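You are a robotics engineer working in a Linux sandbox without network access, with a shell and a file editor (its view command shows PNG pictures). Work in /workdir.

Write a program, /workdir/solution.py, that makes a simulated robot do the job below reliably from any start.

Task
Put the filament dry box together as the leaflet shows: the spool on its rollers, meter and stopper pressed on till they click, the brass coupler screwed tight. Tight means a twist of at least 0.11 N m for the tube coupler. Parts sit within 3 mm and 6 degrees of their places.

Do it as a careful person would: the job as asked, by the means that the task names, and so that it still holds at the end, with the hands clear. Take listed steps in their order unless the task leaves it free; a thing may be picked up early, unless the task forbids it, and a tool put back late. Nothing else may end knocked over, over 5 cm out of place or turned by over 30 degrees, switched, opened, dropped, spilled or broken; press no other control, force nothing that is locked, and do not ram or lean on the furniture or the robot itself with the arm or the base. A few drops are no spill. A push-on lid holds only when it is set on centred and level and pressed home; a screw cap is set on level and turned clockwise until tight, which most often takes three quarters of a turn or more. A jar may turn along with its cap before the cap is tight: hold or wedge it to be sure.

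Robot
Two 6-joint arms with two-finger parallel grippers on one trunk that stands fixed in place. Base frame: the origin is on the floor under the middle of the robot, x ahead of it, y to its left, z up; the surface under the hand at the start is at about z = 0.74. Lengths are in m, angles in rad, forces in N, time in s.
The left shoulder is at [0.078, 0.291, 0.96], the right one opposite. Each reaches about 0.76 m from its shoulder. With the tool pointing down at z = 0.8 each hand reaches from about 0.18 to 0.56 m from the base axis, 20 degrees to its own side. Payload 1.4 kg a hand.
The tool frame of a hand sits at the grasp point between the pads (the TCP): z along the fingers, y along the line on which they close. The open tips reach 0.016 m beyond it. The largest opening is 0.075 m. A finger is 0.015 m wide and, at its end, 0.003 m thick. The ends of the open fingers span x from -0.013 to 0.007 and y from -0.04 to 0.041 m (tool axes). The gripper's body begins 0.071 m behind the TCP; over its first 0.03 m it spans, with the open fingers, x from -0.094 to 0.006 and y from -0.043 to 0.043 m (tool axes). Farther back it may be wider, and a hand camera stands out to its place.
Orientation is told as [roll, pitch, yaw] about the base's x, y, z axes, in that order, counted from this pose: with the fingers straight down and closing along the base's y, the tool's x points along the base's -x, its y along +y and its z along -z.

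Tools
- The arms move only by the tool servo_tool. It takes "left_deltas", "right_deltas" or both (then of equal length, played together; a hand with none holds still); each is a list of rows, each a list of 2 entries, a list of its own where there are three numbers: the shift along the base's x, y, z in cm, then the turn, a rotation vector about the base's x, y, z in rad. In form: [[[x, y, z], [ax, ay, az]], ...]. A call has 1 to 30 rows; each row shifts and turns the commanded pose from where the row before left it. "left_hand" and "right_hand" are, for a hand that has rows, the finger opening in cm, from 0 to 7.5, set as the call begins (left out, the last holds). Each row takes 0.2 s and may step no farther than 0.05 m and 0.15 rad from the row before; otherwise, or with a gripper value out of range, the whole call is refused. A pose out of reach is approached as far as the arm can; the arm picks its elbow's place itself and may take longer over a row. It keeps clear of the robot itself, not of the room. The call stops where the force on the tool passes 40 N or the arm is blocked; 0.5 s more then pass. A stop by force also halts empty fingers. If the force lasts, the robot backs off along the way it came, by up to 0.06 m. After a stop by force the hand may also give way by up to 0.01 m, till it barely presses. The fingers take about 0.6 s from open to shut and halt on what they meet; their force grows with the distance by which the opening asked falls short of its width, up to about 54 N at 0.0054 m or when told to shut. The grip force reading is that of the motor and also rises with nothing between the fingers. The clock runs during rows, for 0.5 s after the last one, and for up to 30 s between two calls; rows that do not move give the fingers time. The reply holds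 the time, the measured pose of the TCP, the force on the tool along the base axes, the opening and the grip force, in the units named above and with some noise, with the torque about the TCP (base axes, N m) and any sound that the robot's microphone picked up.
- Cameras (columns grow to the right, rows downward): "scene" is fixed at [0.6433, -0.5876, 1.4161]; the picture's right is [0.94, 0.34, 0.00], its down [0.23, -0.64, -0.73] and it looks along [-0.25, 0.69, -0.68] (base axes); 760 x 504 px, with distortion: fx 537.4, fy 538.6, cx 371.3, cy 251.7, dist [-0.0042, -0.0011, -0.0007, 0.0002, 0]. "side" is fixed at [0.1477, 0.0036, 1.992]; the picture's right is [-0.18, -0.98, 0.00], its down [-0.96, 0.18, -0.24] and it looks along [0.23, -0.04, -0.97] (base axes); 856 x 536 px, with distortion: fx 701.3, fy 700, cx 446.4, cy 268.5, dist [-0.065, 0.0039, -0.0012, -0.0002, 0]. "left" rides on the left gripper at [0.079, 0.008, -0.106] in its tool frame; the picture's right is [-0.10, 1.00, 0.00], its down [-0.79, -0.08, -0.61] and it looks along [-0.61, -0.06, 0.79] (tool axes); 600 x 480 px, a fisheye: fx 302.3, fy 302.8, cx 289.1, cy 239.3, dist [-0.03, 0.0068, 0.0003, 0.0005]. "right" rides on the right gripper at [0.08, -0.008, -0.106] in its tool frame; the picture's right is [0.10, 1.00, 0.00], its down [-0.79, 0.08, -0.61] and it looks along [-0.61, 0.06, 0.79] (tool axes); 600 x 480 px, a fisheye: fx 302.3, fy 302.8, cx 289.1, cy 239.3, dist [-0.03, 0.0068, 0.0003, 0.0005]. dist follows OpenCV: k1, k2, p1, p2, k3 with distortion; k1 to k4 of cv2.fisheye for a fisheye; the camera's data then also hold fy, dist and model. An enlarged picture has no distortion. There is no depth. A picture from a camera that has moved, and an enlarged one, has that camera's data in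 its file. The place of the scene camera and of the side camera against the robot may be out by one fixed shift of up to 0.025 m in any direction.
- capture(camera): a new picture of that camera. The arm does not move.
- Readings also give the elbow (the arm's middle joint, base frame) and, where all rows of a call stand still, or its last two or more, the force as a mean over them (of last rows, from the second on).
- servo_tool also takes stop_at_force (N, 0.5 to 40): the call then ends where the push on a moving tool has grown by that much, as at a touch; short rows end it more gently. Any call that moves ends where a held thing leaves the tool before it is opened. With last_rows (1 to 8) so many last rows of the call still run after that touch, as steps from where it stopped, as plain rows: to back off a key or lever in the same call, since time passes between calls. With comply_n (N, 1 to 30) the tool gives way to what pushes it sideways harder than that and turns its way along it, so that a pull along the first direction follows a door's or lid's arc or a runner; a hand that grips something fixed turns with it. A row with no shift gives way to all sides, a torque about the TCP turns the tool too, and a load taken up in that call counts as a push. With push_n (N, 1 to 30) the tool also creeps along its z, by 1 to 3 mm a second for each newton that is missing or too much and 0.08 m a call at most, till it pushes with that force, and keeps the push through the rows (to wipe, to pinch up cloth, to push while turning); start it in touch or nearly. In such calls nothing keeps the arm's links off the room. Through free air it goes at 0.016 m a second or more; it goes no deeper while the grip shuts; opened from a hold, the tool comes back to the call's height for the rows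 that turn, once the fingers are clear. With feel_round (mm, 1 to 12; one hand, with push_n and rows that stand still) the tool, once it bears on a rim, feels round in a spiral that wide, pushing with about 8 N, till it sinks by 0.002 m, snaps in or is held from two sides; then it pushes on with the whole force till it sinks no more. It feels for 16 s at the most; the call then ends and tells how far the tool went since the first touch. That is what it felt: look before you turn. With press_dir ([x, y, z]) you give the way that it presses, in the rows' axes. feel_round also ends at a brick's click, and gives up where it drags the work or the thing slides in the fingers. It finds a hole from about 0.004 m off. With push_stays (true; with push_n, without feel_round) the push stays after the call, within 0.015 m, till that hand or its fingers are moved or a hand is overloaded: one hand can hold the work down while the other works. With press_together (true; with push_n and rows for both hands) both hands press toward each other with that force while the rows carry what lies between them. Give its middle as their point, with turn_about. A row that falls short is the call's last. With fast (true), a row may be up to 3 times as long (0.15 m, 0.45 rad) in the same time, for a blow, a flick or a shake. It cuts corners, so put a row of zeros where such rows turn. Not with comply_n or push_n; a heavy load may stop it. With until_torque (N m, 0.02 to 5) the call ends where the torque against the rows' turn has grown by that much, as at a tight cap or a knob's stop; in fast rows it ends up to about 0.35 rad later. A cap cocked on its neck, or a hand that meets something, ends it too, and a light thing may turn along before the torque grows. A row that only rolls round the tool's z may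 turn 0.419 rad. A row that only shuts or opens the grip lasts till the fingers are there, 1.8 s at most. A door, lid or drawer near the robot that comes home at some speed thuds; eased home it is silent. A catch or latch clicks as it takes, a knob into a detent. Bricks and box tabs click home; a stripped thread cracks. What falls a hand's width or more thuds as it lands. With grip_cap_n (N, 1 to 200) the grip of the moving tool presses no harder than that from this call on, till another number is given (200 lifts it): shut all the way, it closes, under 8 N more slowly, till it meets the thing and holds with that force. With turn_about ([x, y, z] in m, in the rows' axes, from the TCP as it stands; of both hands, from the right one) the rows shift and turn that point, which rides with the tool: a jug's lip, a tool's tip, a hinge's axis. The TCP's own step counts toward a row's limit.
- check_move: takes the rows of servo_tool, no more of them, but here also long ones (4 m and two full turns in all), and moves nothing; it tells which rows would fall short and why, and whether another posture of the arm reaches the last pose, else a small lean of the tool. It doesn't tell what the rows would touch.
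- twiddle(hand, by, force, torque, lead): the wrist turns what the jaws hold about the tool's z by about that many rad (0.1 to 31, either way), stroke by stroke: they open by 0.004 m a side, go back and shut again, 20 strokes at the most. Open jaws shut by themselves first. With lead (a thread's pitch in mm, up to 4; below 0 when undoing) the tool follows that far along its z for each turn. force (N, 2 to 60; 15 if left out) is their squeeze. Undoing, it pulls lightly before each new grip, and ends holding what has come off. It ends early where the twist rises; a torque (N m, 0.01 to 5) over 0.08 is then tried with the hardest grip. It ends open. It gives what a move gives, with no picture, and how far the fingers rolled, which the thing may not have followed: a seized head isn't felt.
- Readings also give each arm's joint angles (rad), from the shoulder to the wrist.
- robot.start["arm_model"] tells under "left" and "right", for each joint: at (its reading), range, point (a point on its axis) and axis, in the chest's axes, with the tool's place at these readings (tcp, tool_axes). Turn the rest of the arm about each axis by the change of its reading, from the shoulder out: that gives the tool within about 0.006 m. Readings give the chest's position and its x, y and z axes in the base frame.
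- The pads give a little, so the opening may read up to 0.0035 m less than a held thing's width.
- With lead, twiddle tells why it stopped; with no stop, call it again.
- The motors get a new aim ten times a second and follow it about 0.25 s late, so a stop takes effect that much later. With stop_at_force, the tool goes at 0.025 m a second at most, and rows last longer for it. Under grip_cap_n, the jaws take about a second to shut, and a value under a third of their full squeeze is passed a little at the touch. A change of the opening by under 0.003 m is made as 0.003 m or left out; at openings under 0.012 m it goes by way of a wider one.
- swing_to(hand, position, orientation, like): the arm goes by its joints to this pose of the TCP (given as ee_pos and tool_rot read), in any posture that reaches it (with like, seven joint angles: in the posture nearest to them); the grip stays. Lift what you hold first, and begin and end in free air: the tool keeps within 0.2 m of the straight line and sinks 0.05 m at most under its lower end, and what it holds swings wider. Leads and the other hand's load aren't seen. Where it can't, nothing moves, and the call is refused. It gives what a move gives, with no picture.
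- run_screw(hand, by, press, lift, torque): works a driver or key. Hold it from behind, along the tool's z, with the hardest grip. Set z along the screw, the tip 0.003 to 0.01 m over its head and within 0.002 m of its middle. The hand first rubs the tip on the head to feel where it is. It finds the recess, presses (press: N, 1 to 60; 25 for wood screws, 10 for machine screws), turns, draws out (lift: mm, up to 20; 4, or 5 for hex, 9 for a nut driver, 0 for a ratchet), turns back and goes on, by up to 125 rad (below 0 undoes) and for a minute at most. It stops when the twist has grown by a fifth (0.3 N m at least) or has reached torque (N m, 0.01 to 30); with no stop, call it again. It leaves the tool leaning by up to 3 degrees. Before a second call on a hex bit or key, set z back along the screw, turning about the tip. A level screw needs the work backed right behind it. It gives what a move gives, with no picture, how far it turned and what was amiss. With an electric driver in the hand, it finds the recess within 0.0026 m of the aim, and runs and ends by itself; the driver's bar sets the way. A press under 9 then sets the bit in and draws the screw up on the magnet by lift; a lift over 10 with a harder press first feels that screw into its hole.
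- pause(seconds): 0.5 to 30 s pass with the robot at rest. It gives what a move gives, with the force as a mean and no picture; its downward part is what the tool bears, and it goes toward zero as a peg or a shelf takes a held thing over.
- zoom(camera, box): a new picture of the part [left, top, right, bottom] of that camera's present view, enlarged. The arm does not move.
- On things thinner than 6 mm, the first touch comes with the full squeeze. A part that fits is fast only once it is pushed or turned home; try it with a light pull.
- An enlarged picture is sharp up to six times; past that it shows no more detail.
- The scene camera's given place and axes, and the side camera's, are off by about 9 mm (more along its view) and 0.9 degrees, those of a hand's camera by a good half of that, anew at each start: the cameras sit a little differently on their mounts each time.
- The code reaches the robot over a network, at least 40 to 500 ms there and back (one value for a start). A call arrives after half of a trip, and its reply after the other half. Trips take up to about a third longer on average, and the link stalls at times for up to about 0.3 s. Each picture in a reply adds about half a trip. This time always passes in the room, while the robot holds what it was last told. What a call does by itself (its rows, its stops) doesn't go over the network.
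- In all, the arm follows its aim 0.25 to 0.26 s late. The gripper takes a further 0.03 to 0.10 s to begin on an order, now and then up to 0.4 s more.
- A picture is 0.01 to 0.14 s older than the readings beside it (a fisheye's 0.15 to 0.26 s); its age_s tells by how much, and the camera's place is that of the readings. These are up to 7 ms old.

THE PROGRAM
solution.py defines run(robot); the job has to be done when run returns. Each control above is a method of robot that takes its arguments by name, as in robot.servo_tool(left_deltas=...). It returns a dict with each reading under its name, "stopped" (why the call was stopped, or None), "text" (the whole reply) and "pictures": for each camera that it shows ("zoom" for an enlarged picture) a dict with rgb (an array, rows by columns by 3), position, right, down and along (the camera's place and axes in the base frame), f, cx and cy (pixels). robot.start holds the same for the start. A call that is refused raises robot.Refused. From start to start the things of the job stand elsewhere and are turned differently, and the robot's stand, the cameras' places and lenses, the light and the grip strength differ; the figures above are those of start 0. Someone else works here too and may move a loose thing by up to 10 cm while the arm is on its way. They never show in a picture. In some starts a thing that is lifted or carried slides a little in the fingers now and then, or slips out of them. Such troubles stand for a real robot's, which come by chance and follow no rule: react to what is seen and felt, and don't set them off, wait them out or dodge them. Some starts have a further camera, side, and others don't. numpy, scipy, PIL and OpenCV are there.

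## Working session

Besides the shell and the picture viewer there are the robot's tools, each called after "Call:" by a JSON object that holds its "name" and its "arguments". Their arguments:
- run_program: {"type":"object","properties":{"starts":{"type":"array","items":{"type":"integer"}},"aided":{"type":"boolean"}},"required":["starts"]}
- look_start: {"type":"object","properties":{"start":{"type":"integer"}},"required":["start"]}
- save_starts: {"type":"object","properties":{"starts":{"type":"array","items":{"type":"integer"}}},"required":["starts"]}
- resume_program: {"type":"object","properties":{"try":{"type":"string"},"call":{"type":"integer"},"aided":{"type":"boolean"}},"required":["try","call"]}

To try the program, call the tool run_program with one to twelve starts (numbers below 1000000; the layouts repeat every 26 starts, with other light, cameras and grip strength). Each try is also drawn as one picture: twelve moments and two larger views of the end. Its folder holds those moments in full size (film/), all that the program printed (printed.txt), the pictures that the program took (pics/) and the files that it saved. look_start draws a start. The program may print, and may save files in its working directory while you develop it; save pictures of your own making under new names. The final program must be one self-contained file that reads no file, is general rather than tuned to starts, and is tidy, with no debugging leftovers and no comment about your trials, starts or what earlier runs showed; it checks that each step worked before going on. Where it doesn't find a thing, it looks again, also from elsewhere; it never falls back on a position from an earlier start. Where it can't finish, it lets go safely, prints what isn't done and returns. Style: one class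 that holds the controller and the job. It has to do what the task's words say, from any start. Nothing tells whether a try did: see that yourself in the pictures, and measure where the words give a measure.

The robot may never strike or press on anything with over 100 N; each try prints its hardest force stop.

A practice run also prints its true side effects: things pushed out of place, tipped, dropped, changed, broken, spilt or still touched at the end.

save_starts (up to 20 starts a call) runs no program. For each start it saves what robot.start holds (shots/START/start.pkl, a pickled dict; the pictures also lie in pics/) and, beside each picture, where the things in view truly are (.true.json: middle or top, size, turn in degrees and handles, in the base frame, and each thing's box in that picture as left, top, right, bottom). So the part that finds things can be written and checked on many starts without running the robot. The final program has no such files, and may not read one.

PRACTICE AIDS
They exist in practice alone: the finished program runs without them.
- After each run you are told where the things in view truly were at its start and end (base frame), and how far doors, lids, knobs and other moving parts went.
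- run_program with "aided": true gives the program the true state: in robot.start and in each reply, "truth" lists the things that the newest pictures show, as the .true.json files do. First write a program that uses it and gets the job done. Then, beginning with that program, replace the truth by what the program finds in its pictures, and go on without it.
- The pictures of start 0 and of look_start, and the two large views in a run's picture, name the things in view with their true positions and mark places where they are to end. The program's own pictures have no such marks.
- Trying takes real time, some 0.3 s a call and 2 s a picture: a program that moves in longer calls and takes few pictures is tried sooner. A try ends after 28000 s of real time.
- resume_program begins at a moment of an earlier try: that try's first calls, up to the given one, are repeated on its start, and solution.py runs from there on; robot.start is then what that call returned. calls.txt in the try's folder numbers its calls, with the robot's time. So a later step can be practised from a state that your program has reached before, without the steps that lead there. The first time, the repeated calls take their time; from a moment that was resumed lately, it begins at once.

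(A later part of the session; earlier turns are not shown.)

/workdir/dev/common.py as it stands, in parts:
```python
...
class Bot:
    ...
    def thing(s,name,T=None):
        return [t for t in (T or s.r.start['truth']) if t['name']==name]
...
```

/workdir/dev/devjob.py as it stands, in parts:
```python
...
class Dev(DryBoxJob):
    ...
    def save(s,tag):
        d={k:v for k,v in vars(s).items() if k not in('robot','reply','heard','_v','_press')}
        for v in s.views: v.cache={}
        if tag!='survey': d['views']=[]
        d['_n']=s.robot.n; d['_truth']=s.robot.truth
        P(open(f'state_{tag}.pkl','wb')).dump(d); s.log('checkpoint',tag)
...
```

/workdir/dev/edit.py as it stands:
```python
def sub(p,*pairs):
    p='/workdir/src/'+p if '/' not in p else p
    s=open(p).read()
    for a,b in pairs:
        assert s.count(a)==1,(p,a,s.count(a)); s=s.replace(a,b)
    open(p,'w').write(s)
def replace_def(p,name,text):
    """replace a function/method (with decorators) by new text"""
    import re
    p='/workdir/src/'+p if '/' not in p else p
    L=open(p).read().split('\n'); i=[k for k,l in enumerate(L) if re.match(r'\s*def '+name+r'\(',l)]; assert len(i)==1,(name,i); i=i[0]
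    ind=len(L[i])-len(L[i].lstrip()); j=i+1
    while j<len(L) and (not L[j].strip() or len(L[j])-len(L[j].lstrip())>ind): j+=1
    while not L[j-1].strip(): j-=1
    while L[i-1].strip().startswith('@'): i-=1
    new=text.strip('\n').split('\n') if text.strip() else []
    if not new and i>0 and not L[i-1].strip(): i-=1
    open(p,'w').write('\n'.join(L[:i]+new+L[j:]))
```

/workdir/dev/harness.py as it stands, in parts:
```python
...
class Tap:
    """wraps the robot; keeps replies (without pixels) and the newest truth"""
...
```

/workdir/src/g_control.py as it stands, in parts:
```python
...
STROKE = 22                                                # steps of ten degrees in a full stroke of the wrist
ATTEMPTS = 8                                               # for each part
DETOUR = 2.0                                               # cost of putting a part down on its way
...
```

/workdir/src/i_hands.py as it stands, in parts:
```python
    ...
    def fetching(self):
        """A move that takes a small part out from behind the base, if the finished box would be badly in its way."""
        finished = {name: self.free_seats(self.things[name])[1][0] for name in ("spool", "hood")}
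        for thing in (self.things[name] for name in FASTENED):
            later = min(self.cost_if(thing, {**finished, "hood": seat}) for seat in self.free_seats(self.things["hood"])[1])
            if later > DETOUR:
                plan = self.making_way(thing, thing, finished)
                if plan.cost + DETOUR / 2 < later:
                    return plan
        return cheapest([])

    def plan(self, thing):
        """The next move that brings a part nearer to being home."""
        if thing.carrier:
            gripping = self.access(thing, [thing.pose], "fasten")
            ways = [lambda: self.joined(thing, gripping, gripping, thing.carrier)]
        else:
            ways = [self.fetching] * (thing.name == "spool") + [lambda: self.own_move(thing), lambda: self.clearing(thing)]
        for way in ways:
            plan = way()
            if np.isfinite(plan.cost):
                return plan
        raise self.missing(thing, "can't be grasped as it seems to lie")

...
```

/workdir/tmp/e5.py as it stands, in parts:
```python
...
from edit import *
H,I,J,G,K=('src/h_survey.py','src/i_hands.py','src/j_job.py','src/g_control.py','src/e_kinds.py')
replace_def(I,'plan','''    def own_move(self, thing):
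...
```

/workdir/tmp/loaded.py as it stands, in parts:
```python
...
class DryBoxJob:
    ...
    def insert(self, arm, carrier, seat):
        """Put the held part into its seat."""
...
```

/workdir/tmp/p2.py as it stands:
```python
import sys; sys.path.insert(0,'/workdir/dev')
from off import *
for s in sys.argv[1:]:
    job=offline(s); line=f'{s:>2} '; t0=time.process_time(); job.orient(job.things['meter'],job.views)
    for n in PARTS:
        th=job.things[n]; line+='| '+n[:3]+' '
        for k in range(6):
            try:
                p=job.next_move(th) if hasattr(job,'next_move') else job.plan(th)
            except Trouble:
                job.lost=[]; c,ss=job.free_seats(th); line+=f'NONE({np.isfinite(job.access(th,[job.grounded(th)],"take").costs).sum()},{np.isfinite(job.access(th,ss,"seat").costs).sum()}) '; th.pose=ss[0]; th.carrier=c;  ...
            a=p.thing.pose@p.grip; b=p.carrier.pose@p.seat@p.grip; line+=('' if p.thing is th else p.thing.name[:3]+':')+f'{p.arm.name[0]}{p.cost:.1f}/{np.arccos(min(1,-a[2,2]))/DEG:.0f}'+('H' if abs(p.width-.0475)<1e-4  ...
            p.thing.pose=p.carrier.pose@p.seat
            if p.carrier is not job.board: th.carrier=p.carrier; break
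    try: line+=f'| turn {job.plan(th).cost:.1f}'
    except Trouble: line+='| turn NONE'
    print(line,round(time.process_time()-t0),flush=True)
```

```bash
cd /workdir && python3 - <<'E'
import sys; sys.path.insert(0,'dev')
from edit import *
sub('src/i_hands.py',
 ('for name in ("spool", "hood")}','for name in PARTS if name not in FASTENED}'),
 ('[self.fetching] * (thing.name == "spool")','[self.fetching] * (thing.name not in FASTENED)'))
sub('src/g_control.py',('ATTEMPTS = 8 ','ATTEMPTS = 10'))
E
(python3 tmp/p2.py 16 8 23 0 1 2 3 4 > tmp/pa.txt 2>&1 & python3 tmp/p2.py 5 6 7 9 12 13 14 21 22 > tmp/pb.txt 2>&1; wait; cat tmp/pa.txt tmp/pb.txt)
cat > solution.py <<'E'
import sys; sys.path.insert(0,'/workdir/dev')
from devjob import *
class X(Dev):
    def survey(s):
        super().survey(); s.save('survey')
def run(robot):
    sys.stdout=open('log.txt','w',buffering=1)
    job=X(Tap(robot))
    try: job.run()
    except Exception: traceback.print_exc(file=sys.stdout)
    finally: job.robot.save(); job.save('end'); print('CPU',time.process_time())
E
cp solution.py bak/sol_dev.py; nproc; free -g; df -h /workdir | tail -1; du -sh runs
```

```text
16 | rol sto:r3.7/29 met:r0.7/20 r0.1/1 | rol r0.1/15 | car r0.0/2 | car r0.6/30 | spo r5.0/1H r0.0/5 | hoo r1.3/40 | sto r1.9/51 | met r0.5/20 | cou r0.2/1 | turn 3.5 16
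 8 | rol r0.5/25 | rol r0.8/20 | car r0.3/19 | car r8.4/51 r4.7/50 l0.2/0 | spo r0.0/1 | hoo l1.0/41 | sto r3.1/15 | met l2.4/3 l0.3/10 | cou r0.8/20 | turn 2.5 81
23 | rol sto:r3.4/16 r0.0/2 | rol r4.6/38 r0.1/0 | car l0.5/12 | car r0.1/9 | spo r0.0/0 | hoo l1.0/40 | sto r1.9/30 | met r0.3/2 | cou r0.7/14 | turn 2.4 21
 0 | rol sto:r1.8/30 r0.4/10 | rol r0.5/11 | car r1.6/52 | car r0.8/31 | spo r0.2/5 | hoo l1.5/51 | sto r0.8/30 | met r0.6/25 | cou l0.6/19 | turn 4.6 11
 1 | rol r0.8/29 | rol r0.6/8 | car r0.6/29 | car r6.4/2 r4.0/50 l0.0/0 | spo r0.1/1 | hoo l0.7/34 | sto l0.6/18 | met l0.8/30 | cou l0.2/0 | turn 2.6 15
 2 | rol r0.3/16 | rol r0.9/18 | car r0.3/5 | car l3.7/40 l0.2/20 | spo r0.5/5 | hoo l1.4/49 | sto l0.9/30 | met r0.6/20 | cou l0.5/20 | turn 4.3 10
 3 | rol r0.6/24 | rol spo:r4.2/7H r1.3/31 | car l0.0/1 | car l2.6/31 | spo l0.1/5 | hoo l1.0/40 | sto l0.9/29 | met r3.0/29 l0.3/10 | cou l1.5/17 | turn 6.5 19
 4 | rol r0.4/18 | rol r0.8/20 | car l0.1/9 | car l1.4/39 | spo r0.5/13 | hoo l1.0/40 | sto l0.6/19 | met l1.5/31 | cou l0.4/9 | turn 3.5 8
 5 | rol r0.4/14 | rol r0.9/15 | car r0.1/9 | car l1.5/40 | spo r0.2/3 | hoo l0.7/35 | sto l0.3/0 | met l0.7/30 | cou l0.4/3 | turn 2.9 9
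 6 | rol met:r0.8/19 r0.0/2 | rol r0.7/10 | car r0.0/1 | car r0.6/21 | spo r4.8/10H r0.0/0 | hoo r0.5/30 | sto r0.5/12 | met r0.5/20 | cou r0.3/1 | turn 3.6 14
 7 | rol cou:l1.1/22 r1.0/23 | rol l0.6/15 | car r0.3/19 | car l0.5/20 | spo r5.0/3H l0.2/0 | hoo l2.5/49 | sto r2.3/50 | met l0.8/27 | cou l0.4/10 | turn 3.6 14
 9 | rol r1.5/20 | rol r2.2/32 | car r0.8/30 | car hoo:l5.0/25 r3.6/60 | spo r6.1/9H r1.2/5 | hoo l4.9/25 l1.5/50 | sto l1.1/29 | met r1.4/41 | cou l0.7/27 | turn 5.3 24
12 | rol r0.3/7 | rol r0.0/1 | car r0.0/1 | car r0.5/19 | spo r0.0/1 | hoo r0.7/30 | sto r0.3/1 | met r0.7/19 | cou r0.3/9 | turn 2.4 8
13 | rol l0.3/10 | rol r0.2/15 | car l2.4/10 l0.1/10 | car l2.7/20 l0.2/10 | spo r0.3/5 | hoo l0.4/24 | sto l0.2/3 | met l0.7/19 | cou l0.5/12 | turn 4.4 14
14 | rol r0.2/10 | rol r0.3/17 | car l0.0/1 | car r0.7/31 | spo r0.1/1 | hoo l0.7/33 | sto l1.0/23 | met l2.4/8 l0.2/0 | cou l0.9/22 | turn 5.0 15
21 | rol r0.2/14 | rol r0.2/6 | car r0.2/19 | car r1.9/20 | spo r0.0/1 | hoo r1.1/35 | sto r0.3/2 | met r0.5/8 | cou r1.1/29 | turn 2.5 9
22 | rol r0.2/4 | rol r0.9/31 | car r0.2/1 | car r0.3/20 | spo r0.0/3 | hoo r1.5/30 | sto r0.4/10 | met r0.2/2 | cou r0.7/18 | turn 4.8 8
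2
               total        used        free      shared  buff/cache   available
Mem:               3           0           3           0           0           3
Swap:              0           0           0
/dev/vda        252G  3.0G   79G   4% /
1.1G	runs
```

```bash
cd /workdir && cat > dev/mon.sh <<'E'
#!/bin/bash
for i in $(seq 1 ${1:-120}); do echo "$(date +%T) $(free -m | awk 'NR==2{print $3}')MB $(ps -eo rss,pcpu,comm --sort=-rss | head -6 | tail -5 | awk '{printf "%s:%dM/%s ",$3,$1/1024,$2}')"; sleep 30; done
E
chmod +x dev/mon.sh; nohup dev/mon.sh 140 > tmp/mon.txt 2>&1 &
```

```text
(no output)
```

Call:
{"name": "run_program", "arguments": {"starts": [5,6,7,10], "aided": true}}

```text
start 5: the program ran to its end; ended at 1496 s after 1048 calls; force stops 0; side effects: none; picture: runs/026_start5/film.png
truly, at the start (base frame, m): roller base middle [0.456, 0.033, 0.76], turned 12.0 degrees; spool roller middle [0.299, -0.294, 0.754], turned 42.0 degrees; desiccant cartridge middle [0.311, -0.078, 0.775], turned -109.0 degrees; spool roller middle [0.334, -0.226, 0.759], turned -88.0 degrees; desiccant cartridge middle [0.523, -0.09, 0.775], turned 101.0 degrees; sample spool middle [0.439, -0.247, 0.806], turned 125.0 degrees; clear hood middle [0.417, 0.233, 0.829], turned -19.0 degrees; humidity meter middle [0.282, 0.007, 0.754], turned 152.0 degrees; outlet stopper middle [0.282, 0.263, 0.754], turned -129.0 degrees; tube coupler middle [0.365, 0.121, 0.755], turned 14.0 degrees; roller rest middle [0.333, -0.195, 0.752], turned -88.0 degrees; dry box kit board middle [0.401, 0.003, 0.743], turned -88.0 degrees; spool cradle middle [0.489, -0.194, 0.753], turned -88.0 degrees; folded blue t-shirt middle [0.405, 0.445, 0.771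], turned -89.0 degrees; folded blue t-shirt middle [0.415, 0.45, 0.75], turned -91.0 degrees
truly, at the end (base frame, m): roller base middle [0.457, 0.034, 0.76], turned 11.0 degrees; spool roller middle [0.422, 0.027, 0.768], turned -169.0 degrees; desiccant cartridge middle [0.381, 0.019, 0.783], turned -168.0 degrees; spool roller middle [0.493, 0.042, 0.768], turned 11.0 degrees; desiccant cartridge middle [0.534, 0.05, 0.783], turned -170.0 degrees; sample spool middle [0.457, 0.034, 0.825], turned -169.0 degrees; clear hood middle [0.457, 0.033, 0.837], turned -169.0 degrees; humidity meter middle [0.518, 0.045, 0.905], turned -173.0 degrees; outlet stopper middle [0.407, 0.046, 0.905], turned -17.0 degrees; tube coupler middle [0.538, 0.08, 0.908], turned 126.0 degrees; folded blue t-shirt middle [0.405, 0.445, 0.771], turned -89.0 degrees; folded blue t-shirt middle [0.415, 0.45, 0.75], turned -91.0 degrees; blue t-shirt middle [0.438, -0.499, 0.777], its own corners (two of the hem, then the upper outer ends) [[0.414, -0.528, 0.745], [0.425, -0.469, 0.745], [0.408, -0.41, 0.745], [0.484, -0.545, 0.745]], the middle of its top edge [0.452, -0.472, 0.804], 19% lying open; shirt basket middle [0.43, -0.49, 0.77], turned -90.0 degrees; roller rest middle [0.332, -0.195, 0.752], turned -88.0 degrees

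start 6: the program ran to its end; ended at 1410 s after 769 calls; force stops 0; side effects: none; picture: runs/026_start6/film.png
truly, at the start (base frame, m): roller base middle [0.456, -0.152, 0.76], turned -90.0 degrees; spool roller middle [0.344, -0.408, 0.758], turned 137.0 degrees; desiccant cartridge middle [0.296, -0.207, 0.775], turned 45.0 degrees; spool roller middle [0.417, -0.322, 0.756], turned -177.0 degrees; desiccant cartridge middle [0.332, -0.092, 0.775], turned -51.0 degrees; sample spool middle [0.4, -0.476, 0.792], turned 140.0 degrees; clear hood middle [0.422, 0.07, 0.829], turned 137.0 degrees; humidity meter middle [0.54, -0.088, 0.754], turned 79.0 degrees; outlet stopper middle [0.29, 0.089, 0.754], turned -50.0 degrees; tube coupler middle [0.278, 0.024, 0.755], turned -177.0 degrees; dry box kit board middle [0.426, -0.152, 0.743], turned -90.0 degrees; roller rest middle [0.349, -0.347, 0.752], turned -90.0 degrees; spool cradle middle [0.505, -0.352, 0.753], turned -90.0 degrees; folded blue t-shirt middle [0.405, 0.295, 0.771], turned -89.0 degrees; folded blue t-shirt middle [0.415, 0.299, 0.75], turned -91.0 degrees; dry box leaflet middle [0.714, -0.043, 0.873], turned -97.0 degrees
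truly, at the end (base frame, m): roller base middle [0.459, -0.15, 0.76], turned -91.0 degrees; spool roller middle [0.461, -0.114, 0.768], turned 89.0 degrees; desiccant cartridge middle [0.462, -0.072, 0.783], turned -91.0 degrees; spool roller middle [0.459, -0.187, 0.768], turned -91.0 degrees; desiccant cartridge middle [0.457, -0.229, 0.783], turned -91.0 degrees; sample spool middle [0.462, -0.15, 0.825], turned 89.0 degrees; clear hood middle [0.46, -0.151, 0.837], turned 88.0 degrees; humidity meter middle [0.457, -0.213, 0.905], turned 91.0 degrees; outlet stopper middle [0.483, -0.106, 0.905], turned 177.0 degrees; tube coupler middle [0.446, -0.074, 0.906], turned 116.0 degrees; roller rest middle [0.35, -0.346, 0.752], turned -90.0 degrees; blue t-shirt middle [0.437, -0.651, 0.777], its own corners (two of the hem, then the upper outer ends) [[0.414, -0.68, 0.745], [0.424, -0.621, 0.745], [0.407, -0.562, 0.745], [0.484, -0.696, 0.745]], the middle of its top edge [0.451, -0.625, 0.804], 19% lying open; shirt basket middle [0.429, -0.642, 0.77], turned -90.0 degrees; folded blue t-shirt middle [0.405, 0.295, 0.771], turned -89.0 degrees; folded blue t-shirt middle [0.415, 0.299, 0.75], turned -91.0 degrees; spool cradle middle [0.506, -0.352, 0.753], turned -90.0 degrees

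start 7: the program ran to its end; ended at 2335 s after 1002 calls; force stops 0; side effects: none; picture: runs/026_start7/film.png
truly, at the start (base frame, m): roller base middle [0.485, 0.049, 0.76], turned -88.0 degrees; spool roller middle [0.453, -0.257, 0.754], turned -7.0 degrees; desiccant cartridge middle [0.335, 0.003, 0.775], turned 109.0 degrees; spool roller middle [0.344, -0.143, 0.758], turned -99.0 degrees; desiccant cartridge middle [0.388, -0.059, 0.775], turned -153.0 degrees; sample spool middle [0.544, -0.285, 0.794], turned 176.0 degrees; clear hood middle [0.499, 0.232, 0.829], turned 178.0 degrees; humidity meter middle [0.352, 0.25, 0.754], turned 110.0 degrees; outlet stopper middle [0.564, -0.068, 0.754], turned -88.0 degrees; tube coupler middle [0.574, 0.093, 0.755], turned -131.0 degrees; blue t-shirt middle [0.487, -0.454, 0.776], its own corners (two of the hem, then the upper outer ends) [[0.463, -0.482, 0.745], [0.474, -0.423, 0.745], [0.459, -0.364, 0.745], [0.533, -0.5, 0.745]], the middle of its top edge [0.502, -0.427, 0.803], 19% lying open; shirt basket middle [0.479, -0.444, 0.77], turned -90.0 degrees; dry box kit board middle [0.455, 0.048, 0.743], turned -88.0 degrees; folded blue t-shirt middle [0.455, 0.495, 0.771], turned -89.0 degrees; folded blue t-shirt middle [0.465, 0.499, 0.75], turned -91.0 degrees; roller rest middle [0.387, -0.15, 0.752], turned -88.0 degrees
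truly, at the end (base frame, m): roller base middle [0.493, 0.002, 0.76], turned -170.0 degrees; spool roller middle [0.457, -0.005, 0.768], turned 10.0 degrees; desiccant cartridge middle [0.415, -0.01, 0.783], turned 10.0 degrees; spool roller middle [0.529, 0.007, 0.768], turned -170.0 degrees; desiccant cartridge middle [0.568, 0.027, 0.791], turned -172.0 degrees; sample spool middle [0.513, 0.127, 0.782], turned 16.0 degrees; clear hood middle [0.445, 0.141, 0.807], turned -128.0 degrees; humidity meter middle [0.429, 0.23, 0.796], turned -128.0 degrees; outlet stopper middle [0.361, 0.143, 0.794], turned 52.0 degrees; tube coupler middle [0.346, 0.126, 0.837], turned -128.0 degrees; folded blue t-shirt middle [0.455, 0.495, 0.771], turned -89.0 degrees; folded blue t-shirt middle [0.465, 0.499, 0.75], turned -91.0 degrees; blue t-shirt middle [0.487, -0.454, 0.776], its own corners (two of the hem, then the upper outer ends) [[0.463, -0.482, 0.745], [0.474, -0.423, 0.745], [0.459, -0.364, 0.745], [0.533, -0.5, 0.745]], the middle of its top edge [0.502, -0.427, 0.803], 19% lying open; shirt basket middle [0.48, -0.445, 0.77], turned -91.0 degrees; roller rest middle [0.387, -0.15, 0.752], turned -88.0 degrees

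start 10: the program ran to its end; ended at 1595 s after 864 calls; force stops 4, the hardest at 51 N; side effects: none; picture: runs/026_start10/film.png
truly, at the start (base frame, m): roller base middle [0.487, -0.064, 0.76], turned 120.0 degrees; spool roller middle [0.428, -0.358, 0.754], turned -10.0 degrees; desiccant cartridge middle [0.242, 0.054, 0.772], turned -127.0 degrees; spool roller middle [0.415, -0.236, 0.756], turned -151.0 degrees; desiccant cartridge middle [0.292, -0.149, 0.775], turned -25.0 degrees; sample spool middle [0.49, -0.25, 0.809], turned -90.0 degrees; clear hood middle [0.435, 0.155, 0.829], turned 0.0 degrees; humidity meter middle [0.27, -0.334, 0.754], turned -155.0 degrees; outlet stopper middle [0.245, 0.175, 0.748], turned 94.0 degrees; tube coupler middle [0.458, 0.079, 0.755], turned -166.0 degrees; blue t-shirt middle [0.438, -0.549, 0.777], its own corners (two of the hem, then the upper outer ends) [[0.414, -0.578, 0.745], [0.425, -0.519, 0.745], [0.408, -0.46, 0.745], [0.484, -0.595, 0.745]], the middle of its top edge [0.452, -0.522, 0.804], 19% lying open; shirt basket middle [0.43, -0.54, 0.77], turned -90.0 degrees; dry box kit board middle [0.41, -0.05, 0.743], turned -90.0 degrees; folded blue t-shirt middle [0.405, 0.395, 0.771], turned -89.0 degrees; roller rest middle [0.334, -0.245, 0.752], turned -90.0 degrees; folded blue t-shirt middle [0.415, 0.4, 0.75], turned -91.0 degrees
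truly, at the end (base frame, m): roller base middle [0.383, -0.124, 0.76], turned 76.0 degrees; spool roller middle [0.373, -0.159, 0.768], turned 76.0 degrees; desiccant cartridge middle [0.403, -0.047, 0.783], turned 76.0 degrees; spool roller middle [0.391, -0.088, 0.768], turned 76.0 degrees; desiccant cartridge middle [0.365, -0.199, 0.783], turned -104.0 degrees; sample spool middle [0.38, -0.123, 0.825], turned 76.0 degrees; clear hood middle [0.383, -0.123, 0.837], turned -104.0 degrees; humidity meter middle [0.398, -0.063, 0.905], turned -108.0 degrees; outlet stopper middle [0.35, -0.162, 0.905], turned -116.0 degrees; tube coupler middle [0.38, -0.201, 0.907], turned 4.0 degrees; blue t-shirt middle [0.438, -0.549, 0.777], its own corners (two of the hem, then the upper outer ends) [[0.414, -0.578, 0.745], [0.425, -0.519, 0.745], [0.408, -0.46, 0.745], [0.484, -0.595, 0.745]], the middle of its top edge [0.452, -0.522, 0.804], 19% lying open; shirt basket middle [0.43, -0.54, 0.77], turned -90.0 degrees; folded blue t-shirt middle [0.405, 0.395, 0.771], turned -89.0 degrees; folded blue t-shirt middle [0.415, 0.4, 0.75], turned -91.0 degrees; roller rest middle [0.32, -0.273, 0.752], turned -100.0 degrees; spool cradle middle [0.492, -0.25, 0.753], turned -90.0 degrees
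```

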